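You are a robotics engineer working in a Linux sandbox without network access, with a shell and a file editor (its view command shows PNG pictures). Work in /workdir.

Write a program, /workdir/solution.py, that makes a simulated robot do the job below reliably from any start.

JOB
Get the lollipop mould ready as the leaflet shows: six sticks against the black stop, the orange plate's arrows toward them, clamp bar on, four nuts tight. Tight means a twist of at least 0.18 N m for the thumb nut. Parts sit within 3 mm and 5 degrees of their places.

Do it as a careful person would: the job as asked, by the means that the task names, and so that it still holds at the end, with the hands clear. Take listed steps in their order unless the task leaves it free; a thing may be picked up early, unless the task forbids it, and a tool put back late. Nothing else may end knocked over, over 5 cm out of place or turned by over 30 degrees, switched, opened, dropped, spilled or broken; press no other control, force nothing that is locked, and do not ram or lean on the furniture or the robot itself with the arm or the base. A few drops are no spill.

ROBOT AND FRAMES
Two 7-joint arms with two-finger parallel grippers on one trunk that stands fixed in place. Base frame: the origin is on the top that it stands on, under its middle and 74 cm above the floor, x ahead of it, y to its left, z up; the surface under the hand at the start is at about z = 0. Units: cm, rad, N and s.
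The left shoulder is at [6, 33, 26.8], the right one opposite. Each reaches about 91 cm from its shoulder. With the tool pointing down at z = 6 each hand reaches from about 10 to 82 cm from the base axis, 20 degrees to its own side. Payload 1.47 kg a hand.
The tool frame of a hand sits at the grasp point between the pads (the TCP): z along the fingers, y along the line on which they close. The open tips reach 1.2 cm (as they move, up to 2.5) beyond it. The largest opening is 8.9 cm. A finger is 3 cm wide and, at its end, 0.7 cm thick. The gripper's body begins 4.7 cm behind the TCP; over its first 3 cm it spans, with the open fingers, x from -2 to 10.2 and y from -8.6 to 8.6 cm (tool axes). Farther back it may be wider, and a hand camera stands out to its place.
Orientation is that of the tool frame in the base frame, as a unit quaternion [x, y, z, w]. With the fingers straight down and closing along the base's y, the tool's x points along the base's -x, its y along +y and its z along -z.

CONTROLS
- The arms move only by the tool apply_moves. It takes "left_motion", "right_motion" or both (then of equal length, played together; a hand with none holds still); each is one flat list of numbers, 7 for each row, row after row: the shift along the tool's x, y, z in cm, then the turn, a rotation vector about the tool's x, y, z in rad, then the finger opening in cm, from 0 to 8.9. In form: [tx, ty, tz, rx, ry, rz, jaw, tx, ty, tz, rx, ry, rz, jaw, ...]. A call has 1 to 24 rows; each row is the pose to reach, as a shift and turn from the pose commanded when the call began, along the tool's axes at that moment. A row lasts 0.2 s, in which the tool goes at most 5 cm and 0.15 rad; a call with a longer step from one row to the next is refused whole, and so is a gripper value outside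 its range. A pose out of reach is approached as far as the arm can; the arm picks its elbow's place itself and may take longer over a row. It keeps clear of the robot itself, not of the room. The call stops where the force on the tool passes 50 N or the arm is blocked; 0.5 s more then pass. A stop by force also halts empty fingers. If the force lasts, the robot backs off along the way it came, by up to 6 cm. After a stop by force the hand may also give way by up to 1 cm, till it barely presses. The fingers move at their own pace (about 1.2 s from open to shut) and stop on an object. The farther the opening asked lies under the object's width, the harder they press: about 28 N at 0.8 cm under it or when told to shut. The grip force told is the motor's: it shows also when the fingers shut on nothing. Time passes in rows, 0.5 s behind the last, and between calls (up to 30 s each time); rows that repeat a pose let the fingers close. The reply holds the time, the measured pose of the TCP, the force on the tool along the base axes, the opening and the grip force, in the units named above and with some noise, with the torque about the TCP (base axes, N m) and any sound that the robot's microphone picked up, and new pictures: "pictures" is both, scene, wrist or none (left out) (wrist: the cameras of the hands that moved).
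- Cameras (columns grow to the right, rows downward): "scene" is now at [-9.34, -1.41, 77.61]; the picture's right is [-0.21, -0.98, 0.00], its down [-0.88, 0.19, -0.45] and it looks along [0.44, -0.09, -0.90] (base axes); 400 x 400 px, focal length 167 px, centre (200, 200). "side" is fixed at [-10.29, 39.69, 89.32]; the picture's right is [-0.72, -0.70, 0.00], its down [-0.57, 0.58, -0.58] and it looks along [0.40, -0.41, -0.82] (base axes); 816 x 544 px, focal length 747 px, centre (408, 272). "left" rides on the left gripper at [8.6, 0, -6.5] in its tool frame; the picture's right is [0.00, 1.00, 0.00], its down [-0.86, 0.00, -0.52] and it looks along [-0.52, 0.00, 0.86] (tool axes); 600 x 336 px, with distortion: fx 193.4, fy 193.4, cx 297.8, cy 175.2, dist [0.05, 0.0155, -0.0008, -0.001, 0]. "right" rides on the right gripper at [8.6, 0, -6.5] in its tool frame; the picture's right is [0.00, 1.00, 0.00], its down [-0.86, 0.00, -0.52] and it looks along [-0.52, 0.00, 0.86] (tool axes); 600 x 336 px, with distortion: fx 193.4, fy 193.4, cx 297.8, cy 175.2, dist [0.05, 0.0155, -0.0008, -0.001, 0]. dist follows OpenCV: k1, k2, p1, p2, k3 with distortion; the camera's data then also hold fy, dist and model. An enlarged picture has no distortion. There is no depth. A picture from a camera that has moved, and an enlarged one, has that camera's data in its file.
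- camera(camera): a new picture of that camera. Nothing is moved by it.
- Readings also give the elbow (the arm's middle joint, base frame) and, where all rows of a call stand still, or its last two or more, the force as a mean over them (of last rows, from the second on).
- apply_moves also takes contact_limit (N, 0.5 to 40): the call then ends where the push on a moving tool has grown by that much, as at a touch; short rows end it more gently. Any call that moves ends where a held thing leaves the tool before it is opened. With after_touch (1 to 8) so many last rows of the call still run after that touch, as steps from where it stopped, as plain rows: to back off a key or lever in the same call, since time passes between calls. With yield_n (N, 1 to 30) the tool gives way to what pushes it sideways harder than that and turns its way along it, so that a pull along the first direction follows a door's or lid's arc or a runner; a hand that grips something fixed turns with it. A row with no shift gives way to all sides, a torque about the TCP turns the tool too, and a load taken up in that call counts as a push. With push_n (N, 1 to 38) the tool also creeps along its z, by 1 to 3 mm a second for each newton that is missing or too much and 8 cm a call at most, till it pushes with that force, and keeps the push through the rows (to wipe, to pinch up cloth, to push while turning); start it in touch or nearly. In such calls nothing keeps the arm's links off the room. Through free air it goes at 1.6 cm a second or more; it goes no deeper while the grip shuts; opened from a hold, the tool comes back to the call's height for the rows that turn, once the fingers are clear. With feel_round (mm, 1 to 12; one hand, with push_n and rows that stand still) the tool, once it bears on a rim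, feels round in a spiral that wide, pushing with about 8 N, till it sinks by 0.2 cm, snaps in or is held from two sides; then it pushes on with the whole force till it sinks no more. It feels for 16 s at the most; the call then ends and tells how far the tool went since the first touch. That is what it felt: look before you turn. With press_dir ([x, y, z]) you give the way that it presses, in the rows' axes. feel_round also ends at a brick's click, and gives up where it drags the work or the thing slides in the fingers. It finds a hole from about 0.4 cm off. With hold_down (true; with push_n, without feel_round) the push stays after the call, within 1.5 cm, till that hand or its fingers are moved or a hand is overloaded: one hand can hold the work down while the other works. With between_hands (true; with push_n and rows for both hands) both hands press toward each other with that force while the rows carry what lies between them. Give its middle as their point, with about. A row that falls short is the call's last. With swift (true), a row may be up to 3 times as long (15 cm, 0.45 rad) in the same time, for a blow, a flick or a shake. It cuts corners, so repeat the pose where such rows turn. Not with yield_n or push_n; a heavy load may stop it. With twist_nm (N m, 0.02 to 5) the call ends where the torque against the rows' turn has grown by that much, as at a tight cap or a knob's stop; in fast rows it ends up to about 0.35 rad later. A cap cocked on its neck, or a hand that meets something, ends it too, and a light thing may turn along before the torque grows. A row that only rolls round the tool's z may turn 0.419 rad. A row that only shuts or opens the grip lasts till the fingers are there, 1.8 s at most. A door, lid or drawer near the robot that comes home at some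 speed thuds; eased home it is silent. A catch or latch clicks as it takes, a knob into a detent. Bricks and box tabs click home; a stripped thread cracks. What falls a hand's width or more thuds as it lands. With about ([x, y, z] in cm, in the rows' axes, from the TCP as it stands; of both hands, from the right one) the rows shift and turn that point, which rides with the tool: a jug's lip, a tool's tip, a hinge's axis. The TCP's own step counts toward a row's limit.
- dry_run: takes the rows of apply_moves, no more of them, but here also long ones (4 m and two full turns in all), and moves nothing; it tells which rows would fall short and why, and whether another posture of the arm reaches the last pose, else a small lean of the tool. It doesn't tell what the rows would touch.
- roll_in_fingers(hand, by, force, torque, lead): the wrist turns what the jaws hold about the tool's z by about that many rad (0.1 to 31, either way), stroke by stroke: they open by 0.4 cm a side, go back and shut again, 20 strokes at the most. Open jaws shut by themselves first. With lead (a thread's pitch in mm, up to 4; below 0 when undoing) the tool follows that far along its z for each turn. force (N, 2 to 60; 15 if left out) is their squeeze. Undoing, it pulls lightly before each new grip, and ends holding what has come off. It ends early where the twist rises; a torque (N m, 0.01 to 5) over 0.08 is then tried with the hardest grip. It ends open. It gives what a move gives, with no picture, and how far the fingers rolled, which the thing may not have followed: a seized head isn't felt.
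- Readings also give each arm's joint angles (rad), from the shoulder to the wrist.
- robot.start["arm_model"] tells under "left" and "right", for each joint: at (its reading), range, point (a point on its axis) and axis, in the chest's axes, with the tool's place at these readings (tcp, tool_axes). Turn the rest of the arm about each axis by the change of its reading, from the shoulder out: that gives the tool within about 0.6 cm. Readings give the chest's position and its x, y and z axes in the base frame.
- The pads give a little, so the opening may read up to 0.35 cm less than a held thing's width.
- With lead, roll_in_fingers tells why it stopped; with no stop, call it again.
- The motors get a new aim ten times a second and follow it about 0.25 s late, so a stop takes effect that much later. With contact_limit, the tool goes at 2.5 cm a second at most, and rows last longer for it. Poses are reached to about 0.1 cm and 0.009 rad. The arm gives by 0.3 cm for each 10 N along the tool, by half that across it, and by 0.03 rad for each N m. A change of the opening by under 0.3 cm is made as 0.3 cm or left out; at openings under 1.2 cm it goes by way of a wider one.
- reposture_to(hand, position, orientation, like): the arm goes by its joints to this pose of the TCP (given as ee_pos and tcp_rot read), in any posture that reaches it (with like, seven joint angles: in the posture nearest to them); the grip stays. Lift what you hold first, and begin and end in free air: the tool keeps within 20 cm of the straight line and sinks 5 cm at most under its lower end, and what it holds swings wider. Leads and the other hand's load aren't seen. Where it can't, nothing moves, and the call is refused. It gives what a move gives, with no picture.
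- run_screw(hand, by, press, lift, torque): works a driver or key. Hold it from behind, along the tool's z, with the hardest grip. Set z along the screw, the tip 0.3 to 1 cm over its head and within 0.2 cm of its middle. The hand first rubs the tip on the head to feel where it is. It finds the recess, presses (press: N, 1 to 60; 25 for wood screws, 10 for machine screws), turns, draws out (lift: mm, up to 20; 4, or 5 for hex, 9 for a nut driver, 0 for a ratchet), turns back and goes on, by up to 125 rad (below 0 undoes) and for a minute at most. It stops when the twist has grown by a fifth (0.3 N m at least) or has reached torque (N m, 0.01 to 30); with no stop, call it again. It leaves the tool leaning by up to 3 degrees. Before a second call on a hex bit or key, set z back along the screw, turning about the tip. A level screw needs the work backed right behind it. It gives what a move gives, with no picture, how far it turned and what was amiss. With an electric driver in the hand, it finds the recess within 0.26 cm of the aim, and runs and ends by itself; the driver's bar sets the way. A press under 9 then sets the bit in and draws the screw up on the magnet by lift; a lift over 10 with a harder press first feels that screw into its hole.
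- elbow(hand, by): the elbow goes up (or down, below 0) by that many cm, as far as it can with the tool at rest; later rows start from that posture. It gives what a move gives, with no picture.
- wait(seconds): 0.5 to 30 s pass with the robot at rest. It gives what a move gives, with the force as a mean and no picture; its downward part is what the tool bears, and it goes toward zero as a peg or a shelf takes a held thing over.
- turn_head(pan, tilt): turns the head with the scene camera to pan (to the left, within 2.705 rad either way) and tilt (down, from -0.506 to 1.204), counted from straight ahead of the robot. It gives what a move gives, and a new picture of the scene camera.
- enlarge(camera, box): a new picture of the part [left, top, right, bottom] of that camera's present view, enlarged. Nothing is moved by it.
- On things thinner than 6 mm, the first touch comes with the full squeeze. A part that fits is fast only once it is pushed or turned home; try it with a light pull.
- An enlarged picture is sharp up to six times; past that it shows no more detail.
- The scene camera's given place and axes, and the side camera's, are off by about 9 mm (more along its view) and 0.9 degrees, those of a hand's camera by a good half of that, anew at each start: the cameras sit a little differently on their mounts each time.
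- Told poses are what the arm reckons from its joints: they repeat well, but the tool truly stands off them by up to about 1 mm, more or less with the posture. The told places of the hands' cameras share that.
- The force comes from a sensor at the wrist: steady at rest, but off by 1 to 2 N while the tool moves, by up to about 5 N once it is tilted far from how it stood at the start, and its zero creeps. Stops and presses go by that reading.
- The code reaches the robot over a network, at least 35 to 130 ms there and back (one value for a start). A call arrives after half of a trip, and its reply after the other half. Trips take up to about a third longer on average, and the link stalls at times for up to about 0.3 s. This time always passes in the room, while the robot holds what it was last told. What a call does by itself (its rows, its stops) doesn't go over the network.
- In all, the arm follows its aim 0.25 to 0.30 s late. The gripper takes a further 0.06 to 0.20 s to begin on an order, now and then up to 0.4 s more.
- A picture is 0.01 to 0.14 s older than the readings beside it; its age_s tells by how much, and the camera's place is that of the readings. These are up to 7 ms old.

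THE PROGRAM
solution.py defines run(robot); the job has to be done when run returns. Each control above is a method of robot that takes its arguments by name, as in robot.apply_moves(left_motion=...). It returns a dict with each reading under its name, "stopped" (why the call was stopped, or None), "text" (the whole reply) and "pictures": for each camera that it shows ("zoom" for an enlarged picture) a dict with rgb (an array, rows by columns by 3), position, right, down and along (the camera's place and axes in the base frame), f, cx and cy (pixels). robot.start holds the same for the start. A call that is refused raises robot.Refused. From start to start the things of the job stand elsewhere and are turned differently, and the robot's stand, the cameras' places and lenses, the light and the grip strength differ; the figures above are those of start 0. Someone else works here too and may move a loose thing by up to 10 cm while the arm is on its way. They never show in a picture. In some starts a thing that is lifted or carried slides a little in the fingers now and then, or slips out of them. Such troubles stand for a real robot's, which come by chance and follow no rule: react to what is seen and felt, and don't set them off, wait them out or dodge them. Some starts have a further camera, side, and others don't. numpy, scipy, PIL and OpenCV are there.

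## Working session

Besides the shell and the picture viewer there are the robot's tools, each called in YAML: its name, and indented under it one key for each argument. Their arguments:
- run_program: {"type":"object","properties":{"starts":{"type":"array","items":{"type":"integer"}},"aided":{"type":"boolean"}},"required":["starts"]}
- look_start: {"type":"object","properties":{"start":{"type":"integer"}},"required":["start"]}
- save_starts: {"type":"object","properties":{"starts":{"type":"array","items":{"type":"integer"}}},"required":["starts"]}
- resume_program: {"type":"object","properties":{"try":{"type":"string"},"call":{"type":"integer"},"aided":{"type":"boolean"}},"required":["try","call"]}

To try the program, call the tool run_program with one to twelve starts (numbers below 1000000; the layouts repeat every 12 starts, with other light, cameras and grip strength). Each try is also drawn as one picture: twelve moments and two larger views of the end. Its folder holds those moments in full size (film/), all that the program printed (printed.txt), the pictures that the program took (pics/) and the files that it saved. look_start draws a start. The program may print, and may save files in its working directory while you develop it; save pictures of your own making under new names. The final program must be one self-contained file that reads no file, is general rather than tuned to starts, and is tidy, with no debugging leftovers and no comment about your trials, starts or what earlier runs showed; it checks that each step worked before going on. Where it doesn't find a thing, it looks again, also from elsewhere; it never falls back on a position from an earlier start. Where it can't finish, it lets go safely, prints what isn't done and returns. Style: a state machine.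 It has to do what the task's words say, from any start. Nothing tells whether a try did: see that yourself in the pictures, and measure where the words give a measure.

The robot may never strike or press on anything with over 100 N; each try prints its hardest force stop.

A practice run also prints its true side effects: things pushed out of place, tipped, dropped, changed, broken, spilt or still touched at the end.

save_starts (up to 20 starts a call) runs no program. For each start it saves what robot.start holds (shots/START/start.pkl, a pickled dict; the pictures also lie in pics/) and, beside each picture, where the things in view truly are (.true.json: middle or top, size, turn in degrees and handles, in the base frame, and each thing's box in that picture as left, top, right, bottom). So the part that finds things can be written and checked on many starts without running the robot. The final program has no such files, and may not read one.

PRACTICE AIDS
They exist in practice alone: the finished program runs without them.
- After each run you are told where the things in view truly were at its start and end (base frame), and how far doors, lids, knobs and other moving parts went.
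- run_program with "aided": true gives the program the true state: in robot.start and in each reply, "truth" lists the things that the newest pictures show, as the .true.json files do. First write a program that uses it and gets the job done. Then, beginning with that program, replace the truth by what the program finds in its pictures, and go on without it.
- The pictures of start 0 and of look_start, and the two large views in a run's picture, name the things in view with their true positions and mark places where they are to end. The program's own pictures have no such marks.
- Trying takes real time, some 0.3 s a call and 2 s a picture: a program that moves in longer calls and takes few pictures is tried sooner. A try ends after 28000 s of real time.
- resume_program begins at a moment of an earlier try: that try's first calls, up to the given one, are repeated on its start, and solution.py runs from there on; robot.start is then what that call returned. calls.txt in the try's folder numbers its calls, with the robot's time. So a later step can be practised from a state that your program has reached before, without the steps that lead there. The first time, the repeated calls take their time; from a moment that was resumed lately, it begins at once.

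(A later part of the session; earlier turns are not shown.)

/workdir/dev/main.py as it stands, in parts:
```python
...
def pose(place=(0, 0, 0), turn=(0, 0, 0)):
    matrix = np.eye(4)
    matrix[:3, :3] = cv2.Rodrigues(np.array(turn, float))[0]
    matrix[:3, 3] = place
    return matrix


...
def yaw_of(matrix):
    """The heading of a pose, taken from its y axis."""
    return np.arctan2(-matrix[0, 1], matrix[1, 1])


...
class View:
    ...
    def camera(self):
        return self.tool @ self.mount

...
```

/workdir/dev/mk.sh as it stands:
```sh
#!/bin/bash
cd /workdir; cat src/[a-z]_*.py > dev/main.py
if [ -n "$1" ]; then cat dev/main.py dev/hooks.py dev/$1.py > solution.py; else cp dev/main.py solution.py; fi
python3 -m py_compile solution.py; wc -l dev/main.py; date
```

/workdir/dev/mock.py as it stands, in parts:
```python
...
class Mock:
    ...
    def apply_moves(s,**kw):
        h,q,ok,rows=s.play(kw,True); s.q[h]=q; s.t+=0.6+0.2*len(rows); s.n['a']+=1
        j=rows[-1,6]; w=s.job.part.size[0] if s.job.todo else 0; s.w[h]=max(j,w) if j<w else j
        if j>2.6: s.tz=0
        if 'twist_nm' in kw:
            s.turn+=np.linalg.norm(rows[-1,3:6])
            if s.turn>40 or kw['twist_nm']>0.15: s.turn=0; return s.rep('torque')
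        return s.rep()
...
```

```bash
cd /workdir && sed -n 420,530p src/g_job.py && cat src/e_arm.py
```

```text
        """Pairs of wide pictures: of the mould if something has gone wrong, then of the table."""
        arm = self.arm
        if self.step.failures and self.mould is not None:
            self.hover()
            yield arm.look_twice()
        for x, y, yaw in STATIONS[first:] + STATIONS[:first]:
            views = []
            for back in (0, 6):
                arm.travel(arm.first_good([downward((x - back + out, arm.sign * (y - back), 27),
                                                    arm.sign * (yaw + turn), 0.4)
                                           for out in (0, 5) for turn in (0, 0.5, -0.5)]))
                views.append(arm.look())
            yield views

    def survey(self, part, wanted):
        """Looks over the table, from one place after another, till enough loose parts are found."""
        found = []
        taken = [self.mould @ step.seat for step in self.done if step.part is part]
        if not self.holding:
            self.arm.fingers(WIDE_OPEN)
        for views in self.overviews(1 if isinstance(part, Strip) else 0):
            for fit in sightings(views, part):
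                if all(np.hypot(*(fit.place - other)[:2, 3]) > 1.5 for other in found + taken):
                    found.append(PLATE.by_arrows(fit.place, views) if part is PLATE else fit.place)
            if len(found) >= wanted:
                break
        return found

    def find_mould(self):
        mould, self.arm.mould = self.survey(MOULD, 1), None
        if not mould:
            raise Trouble("the mould is not in sight")
        self.mould = self.arm.mould = flat((*mould[0][:2, 3], 0), yaw_of(mould[0]))

    def calibrate(self):
        """Finds where the camera really sits on the hand, from several views of the mould."""
        arm, fits = self.arm, []
        arm.fingers(WIDE_OPEN)
        for y, yaw, lean, distance in CALIBRATION_VIEWS:
            arm.travel(arm.first_good([
                arm.camera_at(apply(self.mould, (0, arm.sign * y + aside, 2)), distance + more,
                              yaw_of(self.mould) + arm.sign * (yaw + turn), lean)
                for more in (0, 4) for aside in (0, -5, 5) for turn in (0, 0.3, -0.3)]))
            view = arm.look(MOULD.corners(self.mould, 1.5))
            fit = Fit(self.assembly, self.mould, (1.6, 1.6, 1.3, 0.015, 0.015, 0.05), [view])
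            if fit.support > 0.6:
                fits.append(fit)
                arm.mount, self.mould, error = true_mount(fits, arm.told_mount)
        if len(fits) < 3 or error > 0.0015:
            arm.mount = arm.told_mount
            self.find_mould()
            raise Trouble("the views of the mould do not agree")
        arm.calibrated = True

    def track_mould(self):
        """Measures the mould anew from where the hand is; looks for it if it is not there."""
        arm = self.arm
        hidden = [self.part.hull(arm.tool @ inverse(self.grip))] if self.holding else []
        fit = best_fit(self.assembly, level(self.mould), (0.3, 0.3, 0.15, 0.002, 0.002, 0.015),
                       (1.8, 1.8, 0.2, 0.002, 0.002, 0.1),
                       [arm.look(MOULD.corners(self.mould, 1))], hidden)
        if fit.support < 0.5:
            self.find_mould()
            raise Trouble("the mould was not where it had been")
        self.mould = arm.mould = fit.place

    def measure_grip(self):
        """Measures how the part lies in the fingers."""
        arm, part = self.arm, self.part
        arm.settle()
        guess = arm.tool @ inverse(self.grip)
        views = [arm.look([point for point in part.corners(guess, 1.5 if part is STICK else 0.5)
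                           if apply(inverse(arm.tool), point)[0] > -7])]
        fit = best_fit(part, guess, *part.in_hand, views)
        self.check_hold()
        slip = np.abs(part.corners(fit.place) - part.corners(guess)).max()
        if (fit.support < 0.55 or slip > 0.8) and self.step.failures < TRIES - 3:
            self.askew = True
            raise Trouble("it has moved in the fingers")
        if fit.support > 0.5:
            self.grip = inverse(fit.place) @ arm.tool

    def check_place(self):
        """Makes sure that the part sits where it belongs, and returns its pose.

        A part that is down on its studs is in place even if it has dragged the mould a little.
        """
        part, seat = self.part, self.target
        views = self.arm.look_twice(part.corners(seat, 1.5))
        fit = best_fit(part, seat, part.spread(0.4, 0.3), part.spread(1.2, 1.5, 0.15), views,
                       self.assembly.solid(self.mould), floor=min(seat[2, 3], NUT_SEAT))
        if fit.support < 0.5:
            raise Trouble("it is not to be seen in its place")
        miss = part.corners(fit.place) - part.corners(seat)
        aside, above = (0.22, 0.4) if part is STICK else (0.7, 0.25)
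        if np.abs(miss[:, :2]).max() > aside or miss[:, 2].max() > above:
            self.astray = [fit.place]
            raise Trouble("it does not sit right")
        return fit.place


def run(robot):
    Job(robot).run()
# ----------------------------------------------------------------------------------------- arm

WIDE_OPEN = 8.9
CRUISE_HEIGHT = 12.0    # Of the TCP, for moves by the joints, which may sag on the way.
CARRY_HEIGHT = 8.6      # Of the TCP, for guided moves: a load just clears the studs.
SWINGS = (0, 0.9, -0.9, 1.7, -1.7)
PARKED = np.array([-2.3, 0.05, 1.5, 2.25, 0, 0.85, -0.5])    # The shoulder's motor faces outward.


class Arm:
    """One arm with its gripper and camera."""

    def __init__(self, robot, side):
        self.robot, self.side = robot, side
        self.sign = 1 if side == "left" else -1
        self.chain = Chain(robot.start["arm_model"][side], np.array(robot.start["chest position"]))
        self.read(robot.start)
        self.aim = self.tool                        # The commanded pose; the tool scatters round it.
        self.jaw, self.still = WIDE_OPEN, False
        self.resting = self.chain.links(self.q)     # Where it is while the other arm works.
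        self.other = None
        self.mould = None
        self.load = []
        self.lens = robot.start["pictures"][side]
        self.told_mount = inverse(self.tool) @ told_camera(self.lens)
        self.mount = self.told_mount.copy()
        self.calibrated = False

    def read(self, reply):
        turn = Rotation.from_quat(reply[self.side + "_tcp_rot"]).as_rotvec()
        self.tool = pose(reply[self.side + "_ee_pos"], turn)
        self.q = np.array(reply[self.side + "_joint angles"])
        self.width = reply[self.side + "_grip_width"]
        self.force = np.array(reply[self.side + "_contact_force"])
        self.torque = np.array(reply[self.side + "_wrist_torque"])
        return reply

    # Planning

    def margin(self, q, ends=None):
        """1 for a comfortable posture, 0 at a joint's limit or at an obstacle."""
        foot = (self.chain.forward(q)[2] @ CAMERA_FOOT)[:, :3]
        floor = 2.2
        if self.mould is not None:
            floor = np.where(MOULD.covers(self.mould, foot, 2.5), 4.6, floor)
        room = self.chain.clearance(q, MAST + self.other.resting, self.load, ends)
        return np.min([self.chain.slack(q) / 0.25, room / 2, (foot[:, 2] - floor) / 1.5], 0).clip(max=1)

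    def postures(self, goals):
        """Postures for each goal with each swing of the elbow, and their margins."""
        seeds = np.array([self.chain.seed(goal, swing) for goal in goals for swing in SWINGS])
        q, reached = self.chain.solve(np.repeat(goals, len(SWINGS), 0), seeds)
        scores = np.where(reached, self.margin(q) - 0.03 * np.abs(q[:, 2]), -9)
        return q.reshape(len(goals), -1, 7), scores.reshape(len(goals), -1)

    def rate(self, goals):
        """The best posture for each goal, and its margin (below 0 where there is none).

        A goal low over the table also has to leave room for the way down to it.
        """
        q, scores = self.postures(goals)
        above = [raised(goal, max(0, CRUISE_HEIGHT - goal[2, 3])) for goal in goals]
        scores = np.minimum(scores, self.postures(above)[1])
        return q[np.arange(len(q)), scores.argmax(1)], scores.max(1)

    def first_good(self, goals):
        """The earliest goal that is comfortable to reach, or else the best one."""
        scores = np.minimum(self.rate(goals)[1], 0.6)
        return goals[np.argmax(scores - 1e-3 * np.arange(len(goals)))]

    def polar(self, tool, q):
        """Radius, bearing, height, roll and lean; the roll is unwrapped like the last joint."""
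        bearing = self.chain.bearing(tool[:3, 3])
        roll = self.chain.sense * (np.pi - q[6])
        roll += wrap(yaw_of(tool) - bearing - roll)
        return np.array([np.hypot(*(tool[:2, 3] - self.chain.shoulder[:2])), bearing, tool[2, 3],
                         roll, lean_of(tool)])

    def arc(self, stops):
        """Poses, a row apart, that swing round the shoulder through the polar stops."""
        def tool_at(radius, bearing, height, roll, lean):
            place = self.chain.shoulder[:2] + radius * np.array([np.cos(bearing), np.sin(bearing)])
            return downward((*place, height), bearing + roll, lean)

        poses = []
        for a, b in zip(stops, stops[1:]):
            out, around, up, roll, lean = b - a
            length = np.linalg.norm([out, around * max(a[0], b[0]), up])
            count = int(np.ceil(max(length / 4.5, np.hypot(around + roll, lean) / 0.135) - 0.02))
            poses += [tool_at(*stop) for stop in np.linspace(a, b, count + 1)[1:]]
        return poses

    def is_clear(self, q, goal):
        """Whether a way through these postures is free, or no tighter than its own ends."""
        margins = self.margin(np.vstack([self.q, q]), [self.tool[:3, 3], goal[:3, 3]])
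        return margins.min() > min(0.1, margins[0] - 0.1, margins[-1] - 0.1)

    def in_reach(self, poses):
        """Asks the robot itself whether it can follow the poses from where it stands."""
        poses = np.array(poses)
        if len(poses) > 24:
            poses = poses[np.linspace(0, len(poses) - 1, 24).astype(int)]
        reply = self.robot.dry_run(**{self.side + "_motion": self.rows(poses, self.jaw)})
        return "short" not in reply["text"]

    # Moving

    def rows(self, poses, jaw):
        steps = inverse(self.aim) @ np.array(poses)
        turns = turn_of(steps)
        for last, turn in zip(turns, turns[1:]):
            other_way = turn - 2 * np.pi * unit(turn)
            if np.linalg.norm(other_way - last) < np.linalg.norm(turn - last):
                turn[:] = other_way
        return np.c_[steps[:, :3, 3], turns, np.full(len(steps), jaw)].ravel().tolist()

    def send(self, rows, **options):
        """Plays rows and tells why they were stopped, if they were."""
        reply = self.read(self.robot.apply_moves(**{self.side + "_motion": rows}, **options))
        pivot = pose(options.get("about", (0, 0, 0)))
        self.aim = self.aim @ pivot @ pose(rows[-7:-4], rows[-4:-1]) @ inverse(pivot)
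        if reply["stopped"] or not self.is_at(self.aim):
            self.aim = self.tool
        self.jaw, self.still = rows[-1], False
        return reply["stopped"]

    def settle(self):
        """Lets the arm come to rest, and takes up any drift between its aim and its pose."""
        if not self.still:
            self.read(self.robot.wait(seconds=0.5))
            self.aim, self.still = between(self.aim, self.tool, 0.3), True

    def follow(self, poses, jaw=None, **options):
        """Goes through the poses; tells whether it got to the last one unhindered."""
        for part in np.array_split(np.array(poses), (len(poses) + 21) // 22):
            stopped = self.send(self.rows(part, self.jaw if jaw is None else jaw), **options)
            if stopped or not self.is_at(part[-1]):
                return False
        return True

    def is_at(self, goal):
        return gap(self.tool, goal) < 0.7 and angle_between(self.tool, goal) < 0.04

    def straight(self, goals, step=4.0):
        poses = []
        for a, b in zip([self.aim, *goals], goals):
            count = int(max(gap(a, b) / step, angle_between(a, b) / 0.135)) + 1
            poses += [between(a, b, share) for share in np.arange(1, count + 1) / count]
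        return poses

    def move(self, *goals, jaw=None):
        """Straight moves through free air."""
        if not self.follow(self.straight(goals), jaw):
            raise Trouble(f"the {self.side} hand was stopped on its way")

    def feel(self, goal, force, step=0.15):
        """A slow straight move that ends at a touch; tells whether there was one."""
        return not self.follow(self.straight([goal], step), contact_limit=force)

    def wiggle(self, radius, force):
        """Presses down while it goes round a small circle, so that a hole can find its stud."""
        middle = self.aim
        ring = [shifted(middle, (radius * np.cos(angle), radius * np.sin(angle), 0))
                for angle in np.linspace(0, 3 * np.pi, 14)]
        self.send(self.rows(ring + [middle], self.jaw), push_n=force,
                  press_dir=(-middle[2, :3]).tolist())
        self.aim = raised(middle, self.tool[2, 3] - middle[2, 3])

    def rise(self, height):
        if self.aim[2, 3] < height - 0.5:
            self.move(raised(self.aim, height - self.aim[2, 3]))

    def fingers(self, jaw):
        if abs(jaw - self.jaw) > 0.01:
            self.send([0, 0, 0, 0, 0, 0, jaw])

    def glide(self, goal, posture, onward):
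        """A guided move, low and level: direct, or by open ground where the hand turns freely."""
        start, end = self.polar(self.tool, self.q), self.polar(goal, posture)
        top = max(start[2], end[2], CARRY_HEIGHT)
        up, over = np.r_[start[:2], top, start[3:]], np.r_[end[:2], top, end[3:]]
        hub = [28, np.clip((start[1] + end[1]) / 2, -0.9, 0.9), top]
        if min(start[2], end[2]) > CARRY_HEIGHT - 0.5:
            up, over = start, end
        for stops in ([up, over], [up, np.r_[hub, start[3:]], np.r_[hub, end[3:]], over]):
            poses = self.arc([start, *stops, end])[:-1] + [goal]
            q, reached = self.chain.solve(np.array(poses),
                                          np.linspace(self.q, posture, len(poses) + 1)[1:])
            if reached.all() and self.is_clear(q, goal) and self.in_reach(poses + onward):
                if not self.follow(poses):
                    raise Trouble(f"the {self.side} hand was stopped on its way")
                return True
        return False

    def swing(self, goal, posture):
        """A move by the joints, which also settles where the elbow goes."""
        self.rise(CRUISE_HEIGHT)
        above = raised(goal, max(0, CRUISE_HEIGHT - goal[2, 3]))
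        end = self.chain.solve(above[None], posture[None])[0][0]
        first, last = (np.array([self.chain.sense * np.clip(self.chain.bearing(tool[:3, 3]), -1, 1),
                                 -0.5, 0, 2.45, 0, 1.2, q[6]])
                       for tool, q in ((self.tool, self.q), (goal, end)))
        for stops in ([end], [(first + last) / 2, end], [first, end], [last, end], [first, last, end]):
            way = np.vstack([np.linspace(a, b, 16) for a, b in zip([self.q] + stops, stops)])
            if (self.is_clear(way, above) and self.chain.forward(way)[2][:, 2, 3].min() > CARRY_HEIGHT
                    and all(self.reposture(stop) for stop in stops[:-1]) and self.reposture(end, above)):
                if not self.is_at(goal):
                    self.move(goal)
                return True
        return False

    def reposture(self, posture, goal=None):
        goal = self.chain.forward(posture[None])[2][0] if goal is None else goal
        try:
            reply = self.read(self.robot.reposture_to(
                hand=self.side, position=goal[:3, 3].tolist(), like=posture.tolist(),
                orientation=Rotation.from_matrix(goal[:3, :3]).as_quat().tolist()))
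        except self.robot.Refused:
            return False
        self.aim, self.still = self.tool, False
        if reply["stopped"] or not self.is_at(goal):
            raise Trouble(f"the {self.side} hand was stopped on its way")
        return True

    def travel(self, goal, onward=(), posture=None):
        """Takes the tool to the goal, in a posture from which it can go on through the onward poses."""
        onward = list(onward)
        if posture is None:
            q, scores = self.postures([goal] + onward)
            if scores.min(0).max() < 0:
                raise Trouble(f"the {self.side} hand cannot get to {goal[:3, 3].round(1)}")
            posture = q[0, scores.min(0).argmax()]
        for _ in range(3):
            near = gap(self.tool, goal) < 15 and np.abs(posture - self.q)[:6].max() < 0.8
            guided = bool(self.load) or near
            if (guided and self.glide(goal, posture, onward) or self.swing(goal, posture)
                    or not guided and self.glide(goal, posture, onward)):
                return
            self.retreat()
        raise Trouble(f"the {self.side} hand finds no way to {goal[:3, 3].round(1)}")

    def retreat(self):
        """A short level move to where the arm has most room."""
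        goals = np.array([shifted(self.aim, (6 * np.cos(angle), 6 * np.sin(angle), 0))
                          for angle in np.radians(np.arange(0, 360, 30))])
        q, reached = self.chain.solve(goals, np.tile(self.q, (len(goals), 1)))
        room = self.chain.clearance(q, MAST + self.other.resting, self.load)
        self.move(goals[np.argmax(np.where(reached & (self.chain.slack(q) > 0.05), room, -9))])

    def park(self):
        if np.abs(self.q - PARKED).max() > 0.5:
            goal = self.chain.forward(PARKED[None])[2][0]
            if not self.swing(goal, PARKED):
                self.travel(downward(goal[:3, 3], self.chain.bearing(goal[:3, 3])))
                self.swing(goal, PARKED)
        self.resting = self.chain.links(self.q)

    # Looking

    def camera_at(self, target, distance, yaw, lean):
        """The tool pose from which the camera looks straight at the target."""
        tool = downward((0, 0, 0), yaw, lean)
        return shifted(tool, np.array(target) - apply(tool @ self.mount, (0, 0, distance)))

    def look(self, points=None):
        """A picture that just takes in the points; without points, a wide one."""
        self.settle()
        height, width = self.lens["rgb"].shape[:2]
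        size = np.array([width, height])
        middle, span = size / 2, 0.85
        if points is not None:
            local = apply(inverse(self.tool @ self.mount), points)
            rays = np.clip(local[:, :2] / np.maximum(local[:, 2:], 0.1), -2, 2)
            rays *= 1 + self.lens.get("dist", [0])[0] * np.sum(rays ** 2, 1, keepdims=True)
            pixels = np.clip(self.lens["f"] * rays + (self.lens["cx"], self.lens["cy"]), 0, size)
            middle = (pixels.min(0) + pixels.max(0)) / 2
            span = np.clip(1.1 * np.max(np.ptp(pixels, axis=0) / size), 1 / 6, 1)
        corner = np.clip(middle - span * size / 2, 0, size - span * size)
        box = np.r_[corner, corner + span * size].round().astype(int).tolist()
        picture = self.robot.enlarge(camera=self.side, box=box)["pictures"]["zoom"]
        return View(picture, self.tool, self.mount, self.width)

    def look_twice(self, points=None):
        """Pictures of the points from here and from a step aside, which tell their height."""
        first = self.look(points)
        sides = np.array([self.aim @ pose((x, y, 0)) for x in (0, 3, -3) for y in (5, -5)])
        q, reached = self.chain.solve(sides, np.tile(self.q, (len(sides), 1)))
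        scores = np.where(reached, self.margin(q), -9)
        self.move(sides[np.argmax(scores[:2] if scores[:2].max() > 0.3 else scores)])
        return [first, self.look(points)]
```

```bash
cd /workdir && cat src/a_geometry.py src/d_parts.py && cat dev/hooks.py dev/t_dev.py dev/t_x.py
```

```text
"""Gets the lollipop mould ready: six sticks, the orange plate, the clamp bar, four tight nuts.

Lengths are in cm and angles in rad.  A pose is a 4 x 4 matrix in the robot's base frame.
"""
from itertools import product

import cv2
import numpy as np
from scipy.ndimage import gaussian_filter1d, map_coordinates, maximum_filter1d
from scipy.optimize import least_squares
from scipy.spatial.transform import Rotation


class Trouble(Exception):
    """A step did not work out."""


# ------------------------------------------------------------------------------------ geometry

def pose(place=(0, 0, 0), turn=(0, 0, 0)):
    matrix = np.eye(4)
    matrix[:3, :3] = cv2.Rodrigues(np.array(turn, float))[0]
    matrix[:3, 3] = place
    return matrix


def flat(place, yaw):
    return pose(place, (0, 0, yaw))


def shifted(matrix, by):
    return pose(by) @ matrix


def raised(matrix, by):
    return shifted(matrix, (0, 0, by))


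def inverse(matrix):
    return np.linalg.inv(matrix)


def apply(matrix, points):
    return np.asarray(points, float) @ matrix[:3, :3].T + matrix[:3, 3]


def turn_of(matrix):
    return Rotation.from_matrix(matrix[..., :3, :3]).as_rotvec()


def yaw_of(matrix):
    """The heading of a pose, taken from its y axis."""
    return np.arctan2(-matrix[0, 1], matrix[1, 1])


def level(matrix):
    return flat(matrix[:3, 3], yaw_of(matrix))


def spun(matrix, yaw):
    return matrix @ flat((0, 0, 0), yaw)


def gap(a, b):
    return np.linalg.norm(a[:3, 3] - b[:3, 3])


def angle_between(a, b):
    return np.linalg.norm(turn_of(inverse(a) @ b))


def between(a, b, share):
    change = inverse(a) @ b
    return a @ pose(share * change[:3, 3], share * turn_of(change))


def wrap(angle):
    return (angle + np.pi) % (2 * np.pi) - np.pi


def unit(vectors):
    return vectors / (np.linalg.norm(vectors, axis=-1, keepdims=True) + 1e-12)


def downward(place, yaw, lean=0.0):
    """A tool pose with the fingers down, leaning about the line on which they close."""
    return flat(place, yaw) @ pose(turn=(0, np.pi + lean, 0))


def lean_of(tool):
    upright = inverse(level(tool)) @ tool
    return np.arctan2(-upright[0, 2], -upright[2, 2])


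def segment_distance(points, a, b):
    along = b - a
    share = np.sum((points - a) * along, -1) / np.sum(along * along, -1)
    return np.linalg.norm(points - a - np.clip(share, 0, 1)[..., None] * along, axis=-1)

# --------------------------------------------------------------------------------------- parts
# Every part has its long axis along y and its origin in the middle of its underside; a stick's
# origin lies on its axis.  In the mould's frame x runs from the black stop to the cavities.

SLOTS = 4.0 * (np.arange(6) - 2.5)
STUDS = [(3.9, 13.1), (-3.9, -13.1), (3.9, -13.1), (-3.9, 13.1)]
STUD_TOP = 3.9
STOP_FACE = -5.9
BLOCK_WIDTH = 5.6
THREAD_PITCH = 0.1


class Part(Shape):
    """A kind of thing: its looks, and how it is handled."""

    least_score = 0.55      # How well a patch of colour has to match its outline.
    sides = (0,)            # Turns that keep its outline but change its looks.
    turns = (0, np.pi)      # Turns that make no difference.
    leans = (0,)            # Leans of the hand with which it can be held.
    rest_height = 0.0       # Where its origin usually is before it is picked up.
    tip_height = 0.25       # Where the fingertips go, above its origin.
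    corner = (1.6, 0.0)     # How far a leaning pad's lower corner goes toward its middle, and down.
    off_centre = 0.0        # How far from its middle it is held, to bring its near end into view.
    shifts = (0,)           # How far along it the grip may be moved to keep the fingers clear.
    room = 1.2              # How much wider than the part the fingers open to take it.
    in_hand = ((0.15, 0.3, 0.01, 0, 0, 0.01),       # The usual doubt about its pose in the fingers,
               (0.3, 1.5, 0.5, 0.1, 0, 0.02))       # and the doubt after a slip.

    def __init__(self, size, bottom, top, edges, rods=(), boxes=()):
        super().__init__(edges, rods, [(pose(), low, high) for low, high in boxes])
        self.size, self.bottom, self.top, self.middle = size, bottom, top, (bottom + top) / 2

    def spread(self, across, up, tilt=0.0):
        """Doubt in all six ways, leaving out the turns that do not show."""
        width, length = self.size
        return (across, across, up, min(tilt, 3 / length), tilt * (width > 1),
                across / length * (width != length))

    def corners(self, place, spare=0.0):
        x, y = np.array(self.size) / 2 + spare
        return apply(place, [(a, b, c) for a in (-x, x) for b in np.linspace(-y, y, 7)
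                             for c in (self.bottom, self.top)])

    def covers(self, place, points, spare=0.0):
        """Which points lie over or under the part."""
        local = apply(inverse(place), points)[..., :2]
        return np.all(np.abs(local) < np.array(self.size) / 2 + spare, -1)

    def hull(self, place, spare=0.1):
        x, y = np.array(self.size) / 2 + spare
        return place, (-x, -y, self.bottom), (x, y, self.top)

    def grips(self):
        """Poses of the tool in the part's frame; a leaning pad holds it by its lower corner."""
        for lean in self.leans:
            along = self.corner[0] * np.sin(lean) + self.off_centre * max(0, 1 - lean / 0.4)
            tips = (0, -along, self.tip_height + (1.5 - self.corner[1]) * abs(np.sin(lean)))
            tool = downward(tips, np.pi / 2, lean) @ pose((0, 0, -fingertip(self.size[0])))
            yield from (flat((0, 0, 0), side) @ tool for side in self.sides)


class Mould(Part):
    name, colour, sides = "mould", "any", (0, np.pi)

    def __init__(self):
        edges = [rectangle((-6.39, -5.95), (-11.48, 11.48), 2.46, (0.15, 0.8)),
                 line((6.7, -14.5, 2), (6.7, 14.5, 2), 0.6),
                 line((-6.48, -14.4, 1.03), (-6.48, 14.4, 1.03), 0.6)]
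        boxes = [((-6.48, -14.39, 0), (6.7, 14.39, 1)), ((1.1, -14.5, 0), (6.7, 14.5, 2)),
                 ((-6.4, -11.5, 0), (-5.95, 11.5, 2.46))]
        boxes += [((x - 0.2, y - 0.2, 0), (x + 0.2, y + 0.2, STUD_TOP - 0.05)) for x, y in STUDS]
        for y in (-1, 1):
            edges += [line((1.1, 14.5 * y, 2), (6.7, 14.5 * y, 2), 0.35),
                      line((-2.4, 14.39 * y, 1.03), (0.5, 14.39 * y, 1.03), 0.3),
                      line((-6.48, 14.39 * y, 1.03), (-5.3, 14.39 * y, 1.03), 0.3)]
        for ends in zip(np.r_[-14.3, SLOTS + 0.495], np.r_[SLOTS - 0.495, 14.3]):
            edges += [rectangle((-4.77, -3.03), ends, 2.28, (0.35, 0.6)),
                      line((1.11, ends[0], 2), (1.11, ends[1], 2), 0.6)]
            boxes.append(((-4.77, ends[0], 0), (-3.03, ends[1], 2.28)))
        for y in SLOTS:
            edges.append(circle((3.9, y, 2), 1.595, 20, 2.7))
            edges += [line((1.11, y + side, 2), (2.3, y + side, 2), 0.35) for side in (-0.31, 0.31)]
        edges += [circle((x, y, STUD_TOP), 0.19, 8) for x, y in STUDS]
        super().__init__((13.2, 29), 0, 2.4, edges, boxes=boxes)

    def grips(self):
        """It is taken across the block that holds the cavities."""
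        for side in self.sides:
            yield downward((3.9, 0, 1.3 + fingertip(BLOCK_WIDTH)), np.pi / 2 + side)


class Stick(Part):
    name, colour, least_score = "stick", "cream", 0.6
    rest_height, tip_height, room = 1.9, -0.47, 1.5
    leans, corner, shifts = (0, 0.3, -0.3), (0.5, 0.0), np.linspace(-3, 3, 31)
    in_hand = (0.1, 0.15, 0, 0, 0, 0.01), (0.15, 0.5, 0, 0, 0, 0.01)

    def __init__(self):
        ends = [moved(circle((0, 0, 0), 0.24, 7, 0.6),
                      spun(pose((0, end, 0), (np.pi / 2, 0, 0)), side * np.pi / 2))
                for end in (-5, 5) for side in (-1, 1)]
        super().__init__((0.5, 10), -0.25, 0.25, ends, [(line((0, -4.8, 0), (0, 4.8, 0), 0.3), 0.25)],
                         [((-0.16, -4.99, -0.17), (0.16, 4.99, 0.17))])


class Strip(Part):
    """A flat part with a hole for a stud at either end."""

    leans, corner, rest_height = (0, 0.3, 0.5), (1.8, 0.9), 1.4

    def __init__(self, width, thickness, cavities=()):
        x, y = (-width / 2, width / 2), (-14.48, 14.48)
        edges = [rectangle(x, y, thickness, (0.15, 0.6)), rectangle(x, y, 0, (0.3, 0.9))]
        edges += [circle((0, end, thickness), 0.375, 12) for end in (-13.1, 13.1)]
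        edges += [circle((0, middle, thickness), 1.6, 20) for middle in cavities]
        super().__init__((width, 29), 0, thickness, edges,
                         boxes=[((x[0], y[0], 0), (x[1], y[1], thickness))])


class Plate(Strip):
    """Its arrows lie along its -x edge and point that way."""

    name, colour, least_score = "orange plate", "orange", 0.35
    sides, turns = (0, np.pi), (0,)

    def __init__(self):
        super().__init__(BLOCK_WIDTH, 1.0, SLOTS)

    def by_arrows(self, place, views):
        """The pose itself or its half turn, whichever puts the arrows on the dark marks."""
        reds = []
        for turn in self.sides:
            marks = apply(spun(place, turn), [(-2.1, y, self.top) for y in SLOTS])
            reds.append(np.median(np.concatenate(
                [sample(view.tone, view.project(marks[view.shows(marks)]))[:, 0] for view in views])))
        if not min(reds) < 0.85 * max(reds):
            raise Trouble("the plate's arrows cannot be made out")
        return spun(place, self.sides[np.argmin(reds)])


class Bar(Strip):
    name, colour = "clamp bar", "black"
    tip_height, off_centre = 0.12, 4.0

    def __init__(self):
        super().__init__(1.78, 0.7)


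class Nut(Part):
    name, colour = "nut", "brass"
    turns, leans, room = np.radians(np.arange(0, 360, 15)), (0, -0.3, 0.3, -0.5, 0.5), 1.3
    in_hand = (0.15, 0.3, 0.01, 0, 0, 0), (0.2, 1.0, 0.5, 0.15, 0, 0)

    def __init__(self):
        super().__init__((2.5, 2.5), 0, 1.5, [circle((0, 0, 1.5), 1.2, 40), circle((0, 0, 1.5), 0.33, 20)],
                         boxes=[((-1.1, -1.1, 0), (1.1, 1.1, 1.45))])


MOULD, STICK, PLATE, BAR, NUT = Mould(), Stick(), Plate(), Bar(), Nut()



# ======== development hooks ========
import pickle, time, os, traceback
np.set_printoptions(precision=2, suppress=True, linewidth=200)
VIEWS=[]; NOW={'t':0,'truth':None,'tag':''}
def note(*a): print('   #',*a,file=NOW['spy'].f,flush=True)
def ps(T): return f"{np.round(T[:3,3],2).tolist()} y{np.degrees(yaw_of(T)):.1f} p{T[2,1]:.3f} r{T[2,0]:.3f}"
class Spy:
    def __init__(s,r): s.r=r; s.start=r.start; s.Refused=r.Refused; s.f=open('trace.txt','w'); s.n=0; NOW['truth']=r.start.get('truth'); NOW['spy']=s
    def __getattr__(s,k):
        def call(**kw):
            t=time.time()
            try: rep=getattr(s.r,k)(**kw)
            except s.r.Refused as e:
                print('REFUSED',k,str(e)[:200],file=s.f,flush=True); raise
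            s.n+=1
            if 'time' in rep: NOW['t']=rep['time']
            if rep.get('truth'): NOW['truth']=rep['truth']
            h=kw.get('hand') or ('left' if 'left_motion' in kw else 'right' if 'right_motion' in kw else None)
            o=f"{s.n} {NOW['t']:.1f} {k[:5]} "
            if k=='dry_run': o+=rep['text'].replace('\n',' ')[:200]
            elif h:
                T=pose(rep[h+'_ee_pos'],Rotation.from_quat(rep[h+'_tcp_rot']).as_rotvec())
                o+=f"{h[0].upper()}{len(kw.get(h+'_motion',[]))//7} {rep[h+'_ee_pos']} y{np.degrees(yaw_of(T)):.1f} l{lean_of(T):.2f} w{rep[h+'_grip_width']} g{rep[h+'_grip_force']} F{rep[h+'_contact_force']} T{rep[h+'_wrist_torque']} q{np.round(rep[h+'_joint angles'],1).tolist()} ".replace(', ',',')+rep['text'].split('head pan')[-1].partition('\n')[2].replace('\n',' ')[:200]
            elif k=='wait': return rep
            elif k=='enlarge': o+=f"{kw['box']} view{len(VIEWS)}"
            print(o,file=s.f,flush=True)
            return rep
        return call
_look=Arm.look
def look(self,*a,**k):
    v=_look(self,*a,**k)
    VIEWS.append(dict(tag=NOW['tag'],side=self.side,t=NOW['t'],truth=NOW['truth'],rgb=v.rgb,f=v.focal,centre=v.centre,tool=v.tool.copy(),mount=v.mount.copy(),told=self.told_mount,opening=v.opening,fits=[])); v.index=len(VIEWS)-1
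    return v
Arm.look=look
_fit=Fit.__init__
def fit_init(self,shape,guess,spread,views,hidden_by=()):
    _fit(self,shape,guess,spread,views,hidden_by)
    name=getattr(shape,'name','assembly')
    if NOW['tag'].endswith('calibrate'): note('fit',name,[v.index for v in views],f'sup {self.support:.2f}',ps(self.place))
    for v in views: VIEWS[v.index]['fits'].append(dict(name=name,guess=guess,place=self.place,spread=spread,support=self.support,hidden=list(hidden_by),shape=(shape.edges,shape.rods,shape.boxes) if name=='assembly' else None,views=[w.index for w in views]))
Fit.__init__=fit_init
_best=best_fit
def best_fit(shape,guess,usual,unusual,views,*a,**k):
    f=_best(shape,guess,usual,unusual,views,*a,**k); d=inverse(guess)@f.place
    views[0].best=f; VIEWS[views[0].index].setdefault('best',[]).append(dict(name=getattr(shape,'name','assembly'),guess=guess,place=f.place,support=f.support))
    if not NOW['tag'].endswith('survey'): note('fit',getattr(shape,'name','assembly'),[v.index for v in views],f'sup {f.support:.2f}',ps(f.place),'d',np.round(np.r_[10*d[:3,3],1e3*turn_of(d)],1).tolist())
    return f
def dump(): pickle.dump(VIEWS,open('views.pkl','wb'))
def truth_near(frame,place,part):
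    key={STICK:'lollipop stick',PLATE:'top plate',BAR:'clamp bar',NUT:'thumb nut'}[part]
    T=[t for t in NOW['truth'] or [] if key in t['name']]
    if not T: return None
    t=min(T,key=lambda t:np.linalg.norm(t['centre']-place[:3,3]))
    return apply(inverse(frame),np.array(t['centre'])-(0,0,part.middle)).round(2).tolist(),t['yaw']
def save(J,name):
    d=dict(state=name,arm=J.arm.side,todo=len(J.todo),job={k:getattr(J,k) for k in 'mould known loose grip holding target home slides on_stud askew missed'.split()},
      assembly=(J.assembly.edges,J.assembly.rods,J.assembly.boxes),start={k:J.robot.start[k] for k in('arm_model','chest position')},
      arms={a.side:{k:(getattr(a,k) if k!='lens' else a.lens) for k in 'jaw resting mould load lens told_mount mount calibrated'.split()} for a in(J.left,J.right)})
    pickle.dump(d,open(f"state_{NOW['spy'].n}.pkl",'wb'))
def restore(robot,path):
    d=pickle.load(open(path,'rb')); st=dict(robot.start); st.update(d['start']); st['pictures']={s:d['arms'][s]['lens'] for s in d['arms']}
    spy=Spy(robot); spy.start=st; spy.n=int(path.split('_')[-1][:-4])
    if 'left_ee_pos' not in st: st.update({k:v for k,v in robot.wait(seconds=0.5).items() if k!='pictures'}); spy.n+=1
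    J=Job(spy)
    for k,v in d['job'].items(): setattr(J,k,v)
    for a in(J.left,J.right):
        for k,v in d['arms'][a.side].items(): setattr(a,k,v)
    J.arm=getattr(J,d['arm']); J.done,J.todo=J.todo[:-d['todo']],J.todo[-d['todo']:]
    J.assembly=Shape([d['assembly'][0]],*d['assembly'][1:]); J.prepare=getattr(J,d['state'])
    return J
RESUME=None
def _wrap(name):
    f=getattr(Job,name)
    def g(self,*a,**k):
        NOW['tag']=(self.step.name if self.todo else '')+':'+name
        if name!='make_room': print('==',NOW['tag'],f"t={NOW['t']:.0f} call={NOW['spy'].n}",file=NOW['spy'].f,flush=True)
        if name in('find','screw','carry','make_room'): save(self,name)
        try: r=f(self,*a,**k)
        except Trouble as e: note('TROUBLE',name,e); raise
        if name=='roomier_place': note('room',ps(self.mould),self.room_round(self.mould),'->',ps(r),self.room_round(r))
        if name=='survey': note('found',[ps(p) for p in r])
        if name=='calibrate': d=inverse(self.arm.told_mount)@self.arm.mount; note('mount',d[:3,3],turn_of(d)*1e3,ps(self.mould))
        if name=='measure_grip': note('part in tool',ps(inverse(self.grip)),'true',truth_near(self.arm.tool,self.arm.tool@inverse(self.grip),self.part))
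        if name=='track_mould' and self.holding: note('grip',inverse(self.grip)[:3,3].round(2).tolist(),'true',truth_near(self.arm.tool,self.arm.tool@inverse(self.grip),self.part))
        if name=='approach': note('true',truth_near(self.loose,self.loose,self.part))
        if name=='check_place': note('true',truth_near(self.target,self.target,self.part))
        if name=='choose_sweep': note('sweep',r[0].side,np.round(r[1:3],2))
        if name=='next_step' and STOP_AFTER and self.done[-1].name==STOP_AFTER: return None
        return r
    g.__name__=name
    setattr(Job,name,g)
STOP_AFTER=None
for _n in 'prepare find approach pick carry lay lower make_room check_place roomier_place inspect screw next_step recover put_back give_up finish survey calibrate track_mould measure_grip choose_sweep'.split(): _wrap(_n)
def run(robot):
    t0=time.time()
    try: (restore(robot,RESUME) if RESUME else Job(Spy(robot))).run()
    except Exception: traceback.print_exc()
    finally: dump()
    print(f"sim {NOW['t']:.0f}s real {time.time()-t0:.0f}s")
TRIES=5
def run(robot):
    def nut():
        T=[t for t in robot.camera(camera='left')['truth'] if 'nut' in t['name']]
        t=min(T,key=lambda t:np.hypot(t['centre'][0]-22.4,t['centre'][1]-1.3)); return t['yaw']
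    def show(r):
        T=pose(r['left_ee_pos'],Rotation.from_quat(r['left_tcp_rot']).as_rotvec())
        return f"hand {np.degrees(yaw_of(T)):.0f} nut {nut():.0f} T {r['left_wrist_torque'][2]:.2f} w {r['left_grip_width']:.2f} g {r['left_grip_force']} t {r['time']} | {r['text'].split('head pan')[-1].partition(chr(10))[2][:330]}"
    robot.apply_moves(left_motion=[0,0,0,0,0,0,3.5])
    robot.apply_moves(left_motion=sum([[0,0,0,0,0,-0.4*k,3.5] for k in range(1,7)],[]))
    for tq in (0.2,0.25,0.35,0.5):
        print(tq,show(robot.roll_in_fingers(hand='left',by=2,force=60,torque=tq,lead=1)))
```

```bash
cd /workdir && ls runs | tr '\n' ' ' && cat dev/tr.sh dev/tb.sh dev/ed.py && for r in 017_start24 017_start27 017_start28 017_start34; do echo $r; grep -n "torque" runs/$r/trace.txt | awk '{print $2,$4,$8,$9,$11}' | head -14; done
```

```text
002_start0 003_start0 004_start0 005_start0 006_start1 006_start10 006_start2 006_start3 006_start6 006_start9 007_start6 008_start6 009_start12 009_start13 009_start14 009_start15 009_start16 009_start17 009_start18 009_start19 009_start20 009_start21 009_start22 009_start23 010_start24 010_start31 010_start34 011_start24 011_start27 011_start31 011_start34 012_start0 013_start24 013_start27 013_start31 013_start34 014_start24 014_start27 014_start31 014_start34 015_start27 016_start24 016_start27 016_start28 016_start34 017_start24 017_start27 017_start28 017_start34 018_start34 019_start28 020_start28 #!/bin/bash
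# tr.sh run from-pattern nlines
sed -n "/$2/,\$p" /workdir/runs/$1/trace.txt | grep -v "dry_r every\|enlar" | awk '/fit stick/{ if(c++<2) print; next} {c=0; print}' | sed 's/ q\[[^]]*\]//; s/stopped in row \([0-9]*\) ([a-z]* hand):/STOP\1/; s/the force on the tool changed.*/force/; s/; the commanded.*//; s/ apply / /; s/ p-\?0.000 r-\?0.000//' | cut -c1-${4:-170} | head -${3:-40}
#!/bin/bash
# tb.sh run before after [width] : context round each TROUBLE
grep -v "dry_r every\|enlar" /workdir/runs/$1/trace.txt | sed 's/ q\[[^]]*\]//; s/stopped in row \([0-9]*\) ([a-z]* hand):/STOP\1/; s/the force on the tool changed.*/force/; s/; the commanded.*//; s/ apply / /; s/ p-\?0.000 r-\?0.000//; s/ T\[[^]]*\]//' | grep -B$2 -A$3 "${5:-TROUBLE}" | cut -c1-${4:-150}
def sub(f,a,b):
    f='/workdir/src/'+f if '/' not in f else f
    s=open(f).read(); assert s.count(a)==1,(f,a,s.count(a)); open(f,'w').write(s.replace(a,b))
def between(f,a,b,new):
    f='/workdir/src/'+f if '/' not in f else f
    s=open(f).read(); assert s.count(a)==1,(f,a,s.count(a)); i=s.index(a); j=s.index(b,i+1) if b else len(s); open(f,'w').write(s[:i]+new+s[j:])
017_start24
554.4 L13 w2.57 g21.4 T[0.05,0.02,0.0]
559.3 L11 w2.51 g20.6 T[-0.08,0.02,-0.16]
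710.5 L8 w2.61 g22.0 T[-0.09,0.1,-0.13]
720.3 L11 w2.51 g20.3 T[-0.07,0.07,0.0]
721.3 L11 w2.51 g20.4 T[-0.07,0.09,0.01]
835.2 L13 w2.51 g20.7 T[0.02,0.1,-0.07]
841.7 L11 w2.51 g20.1 T[-0.01,0.05,-0.12]
1018.8 L13 w2.51 g20.2 T[-0.18,-0.07,-0.12]
1026.6 L9 w2.51 g20.3 T[-0.08,-0.03,-0.12]
017_start27
563.6 L13 w2.56 g24.6 T[0.03,0.01,-0.06]
568.9 L11 w2.52 g23.9 T[0.01,0.04,-0.15]
580.5 L11 w2.52 g25.1 T[-0.03,0.04,-0.08]
712.0 L9 w2.52 g24.0 T[-0.01,0.08,-0.09]
714.9 L11 w2.52 g23.0 T[-0.03,0.01,-0.1]
720.0 L11 w2.52 g23.8 T[0.01,0.06,-0.09]
837.2 L13 w2.52 g24.6 T[-0.02,0.1,-0.07]
840.9 L11 w2.52 g24.3 T[-0.02,0.1,-0.08]
842.5 L11 w2.52 g24.6 T[0.04,0.05,0.05]
972.6 L11 w2.52 g23.8 T[0.0,0.0,-0.07]
976.0 L11 w2.52 g23.6 T[0.02,-0.01,-0.12]
981.1 L11 w2.52 g23.6 T[0.02,0.0,-0.03]
017_start28
570.5 L13 w2.53 g24.0 T[0.09,0.07,-0.08]
573.3 L11 w2.53 g24.5 T[0.04,0.09,-0.05]
577.9 L9 w2.53 g24.4 T[0.04,0.05,-0.04]
708.8 L10 w2.53 g22.7 T[0.03,0.12,-0.05]
711.9 L11 w2.53 g22.5 T[0.08,0.03,-0.09]
716.9 L11 w2.53 g22.8 T[0.03,0.03,-0.07]
832.7 L13 w2.53 g22.5 T[0.06,0.05,-0.12]
838.4 L10 w2.53 g22.2 T[0.04,0.07,-0.14]
851.6 L11 w2.55 g25.2 T[0.07,-0.01,0.0]
971.2 L13 w2.53 g22.5 T[0.11,0.07,-0.1]
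974.3 L11 w2.53 g27.2 T[0.04,0.04,-0.08]
975.5 L11 w2.53 g27.8 T[0.06,0.08,-0.07]
017_start34
678.7 L13 w2.51 g21.9 T[-0.01,0.05,-0.02]
682.2 L11 w2.51 g22.2 T[0.01,0.08,-0.07]
687.5 L8 w2.51 g22.2 T[-0.02,0.04,-0.04]
816.7 L13 w2.51 g24.4 T[0.09,0.0,-0.11]
819.5 L11 w2.51 g24.5 T[0.03,0.0,-0.04]
820.5 L11 w2.51 g24.2 T[0.08,0.01,-0.07]
968.2 L13 w2.51 g22.7 T[0.0,-0.09,-0.08]
971.5 L8 w2.51 g22.0 T[0.07,0.05,-0.09]
978.8 L11 w2.51 g25.0 T[0.06,0.04,-0.11]
```

```bash
cd /workdir && awk '$2>545 && $2<580' runs/017_start24/trace.txt | sed 's/ q\[[^]]*\]//' | cut -c1-260; echo; awk '$2>1010 && $2<1045' runs/017_start24/trace.txt | sed 's/ q\[[^]]*\]//' | cut -c1-220; ls runs/017_start24 | grep -v state_
```

```text
439 545.1 apply L13 [22.75,4.48,5.89] y9.4 l0.00 w2.61 g22.7 F[-3.5,-1.0,1.2] T[-0.15,0.05,0.04] 
440 546.7 apply L1 [22.75,4.48,5.89] y9.2 l0.01 w3.46 g0.1 F[0.1,0.8,0.5] T[-0.11,0.04,0.02] 
441 549.9 apply L13 [22.86,4.6,5.88] y-69.1 l0.00 w3.46 g0.0 F[-0.2,0.7,0.3] T[-0.09,-0.01,0.02] 
442 551.1 apply L1 [22.79,4.56,5.9] y-69.3 l0.00 w2.57 g21.3 F[-2.9,0.0,1.4] T[-0.12,0.07,0.02] 
443 554.4 apply L13 [22.83,4.66,5.83] y75.2 l-0.00 w2.57 g21.4 F[1.5,5.0,2.7] T[0.05,0.02,0.0] stopped in row 12 (left hand): the torque grew by the amount asked; the commanded pose is now the measured one
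444 558.3 apply L11 [22.77,4.5,5.84] y47.0 l-0.00 w2.51 g20.9 F[-0.1,1.1,0.7] T[-0.05,0.02,0.16] 
445 559.3 apply L11 [22.76,4.49,5.83] y44.8 l-0.00 w2.51 g20.6 F[-0.3,0.4,0.4] T[-0.08,0.02,-0.16] stopped in row 3 (left hand): the torque grew by the amount asked; the commanded pose is now the measured one
446 562.9 apply L11 [22.8,4.52,5.83] y16.7 l-0.00 w2.57 g20.8 F[0.8,0.8,1.1] T[-0.13,-0.01,0.0] 
447 564.1 apply L1 [22.8,4.52,5.82] y16.7 l-0.00 w3.46 g0.1 F[0.0,0.6,0.3] T[-0.08,0.03,0.02] 
448 567.1 apply L12 [22.75,4.54,5.79] y-69.9 l0.00 w3.46 g0.1 F[0.1,0.8,0.4] T[-0.11,0.04,0.02] 
449 567.8 apply L1 [22.87,4.59,5.9] y-69.5 l0.00 w3.46 g0.1 F[-0.2,0.6,0.5] T[-0.07,-0.01,0.02] 
450 569.0 apply L1 [22.79,4.54,5.88] y-69.6 l0.00 w2.57 g22.0 F[-3.1,-0.3,1.5] T[-0.07,0.08,-0.07] 
451 572.2 apply L11 [22.83,4.58,5.85] y-98.0 l-0.00 w2.61 g21.8 F[-3.5,0.8,1.8] T[-0.12,0.0,0.08] 
452 573.4 apply L1 [22.89,4.58,5.86] y-98.0 l-0.00 w3.46 g0.1 F[-0.2,0.8,0.3] T[-0.11,-0.01,0.02] 
453 574.4 apply L2 [22.81,4.58,12.01] y-98.0 l-0.01 w3.46 g0.1 F[-0.3,0.8,0.2] T[-0.1,-0.02,0.02] 
455 575.4 enlar [214, 123, 377, 215] view92
456 576.5 apply L2 [27.89,3.89,12.0] y-98.0 l-0.00 w3.46 g0.0 F[-0.1,0.8,0.5] T[-0.12,0.01,0.02] 
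458 577.5 enlar [155, 123, 319, 215] view93
459 579.1 apply L1 [27.85,3.91,12.0] y-98.0 l-0.00 w3.8 g0.0 F[-0.2,0.8,0.3] T[-0.11,-0.01,0.02] 

741 1010.1 apply L13 [15.1,4.79,5.84] y0.1 l0.00 w2.61 g22.0 F[-1.9,-2.2,0.6] T[-0.28,0.06,0.06] 
742 1011.3 apply L1 [15.09,4.8,5.82] y0.1 l0.00 w3.46 g0.1 F[-0.3,0.8,0.6] T[-0.11,-0.02,0.04] 
743 1014.5 apply L13 [15.12,4.88,5.81] y-79.7 l-0.00 w3.46 g0.1 F[-0.2,0.5,0.8] T[-0.07,-0.01,0.03] 
744 1015.9 apply L1 [15.11,4.86,5.83] y-79.8 l-0.00 w2.51 g20.5 F[-1.2,0.0,0.8] T[-0.11,0.0,0.02] 
745 1018.8 apply L13 [15.08,4.77,5.69] y52.6 l0.01 w2.51 g20.2 F[0.2,-0.4,0.6] T[-0.18,-0.07,-0.12] stopped in row 12 (left hand): the torque grew by the amount asked; the commanded pose is now the measured one
746 1024.4 apply L11 [15.11,4.8,5.64] y24.5 l0.00 w2.61 g21.1 F[0.0,-0.4,0.6] T[-0.15,-0.01,0.1] 
747 1026.6 apply L9 [15.16,4.78,5.69] y11.7 l0.00 w2.51 g20.3 F[-0.1,1.9,0.8] T[-0.08,-0.03,-0.12] stopped in row 6 (left hand): the torque grew by the amount asked; the commanded pose is now the measured one
748 1029.1 apply L5 [15.24,4.79,5.65] y0.5 l0.00 w2.61 g21.5 F[2.5,0.7,0.8] T[-0.09,-0.03,0.18] 
749 1031.1 apply L1 [15.15,4.82,5.65] y0.0 l0.00 w3.46 g0.0 F[0.0,0.6,0.8] T[-0.09,0.02,0.03] 
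750 1034.3 apply L13 [15.2,4.81,5.6] y-79.7 l-0.00 w3.46 g0.0 F[-0.3,0.8,0.8] T[-0.12,-0.02,0.03] 
751 1035.0 apply L1 [15.21,4.92,5.69] y-80.0 l-0.00 w3.46 g0.0 F[-0.2,0.8,0.8] T[-0.13,-0.01,0.03] 
752 1036.2 apply L1 [15.13,4.89,5.68] y-80.1 l-0.00 w2.51 g20.5 F[-3.3,-0.1,1.1] T[-0.11,0.04,-0.02] 
753 1039.4 apply L11 [15.18,4.91,5.64] y-108.0 l0.00 w2.51 g20.1 F[0.0,1.2,0.8] T[-0.12,0.03,0.2] 
754 1040.6 apply L1 [15.18,4.91,5.64] y-108.6 l0.00 w3.53 g0.0 F[-0.1,0.7,0.7] T[-0.1,0.01,0.03] 
755 1041.6 apply L2 [15.16,4.9,11.9] y-108.7 l0.00 w3.53 g0.2 F[0.0,1.0,0.9] T[-0.16,0.01,0.04] 
757 1042.6 enlar [214, 125, 376, 216] view128
758 1043.7 apply L2 [19.96,3.31,11.83] y-108.6 l0.00 w3.53 g0.1 F[-0.1,0.8,0.7] T[-0.13,0.0,0.04] 
760 1044.7 enlar [155, 125, 318, 216] view129
calls.txt
film
film.png
pics
printed.txt
solution.py
trace.txt
views.pkl
```

```bash
cd /workdir && cat > dev/t_x.py <<'EOF'
def run(robot):
    def nut():
        T=[t for t in robot.camera(camera='left')['truth'] if 'nut' in t['name']]
        t=min(T,key=lambda t:np.hypot(t['centre'][0]-22.4,t['centre'][1]-1.3)); return t['yaw']
    def show(tag,r):
        T=pose(r['left_ee_pos'],Rotation.from_quat(r['left_tcp_rot']).as_rotvec())
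        print(f"{tag} hand {np.degrees(yaw_of(T)):.0f} nut {nut():.1f} T {r['left_wrist_torque'][2]:.2f} w {r['left_grip_width']:.2f} g {r['left_grip_force']} t {r['time']} | {r['text'].split('head pan')[-1].partition(chr(10))[2][:130]}")
    def roll(a,step,jaw):
        n=int(abs(a)/step+0.999)
        return robot.apply_moves(left_motion=sum([[0,0,0,0,0,a*k/n,jaw] for k in range(1,n+1)],[]))
    def back(a,jaw):
        robot.apply_moves(left_motion=[0,0,0,0,0,0,3.5]); r=roll(-a,0.4,3.5); show('open',r); show('shut',robot.apply_moves(left_motion=[0,0,0,0,0,0,jaw]))
    back(2.2,1.6)
    for k in range(4): show('slow',roll(0.55,0.05,1.6))
    back(2.2,1.6)
    for k in range(2): show('mid',roll(1.1,0.15,1.6))
    back(2.2,1.6)
    show('fast',roll(2.2,0.4,1.6))
    back(2.2,1.6)
    show('fast',roll(2.2,0.4,1.6))
    back(2.2,0)
    show('fast0',roll(2.2,0.4,0))
    back(2.2,0)
    for k in range(2): show('slow0',roll(1.1,0.05,0))
    back(0.4,3.5)
EOF
dev/mk.sh t_x
```

```text
1616 dev/main.py
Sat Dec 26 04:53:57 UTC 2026
```

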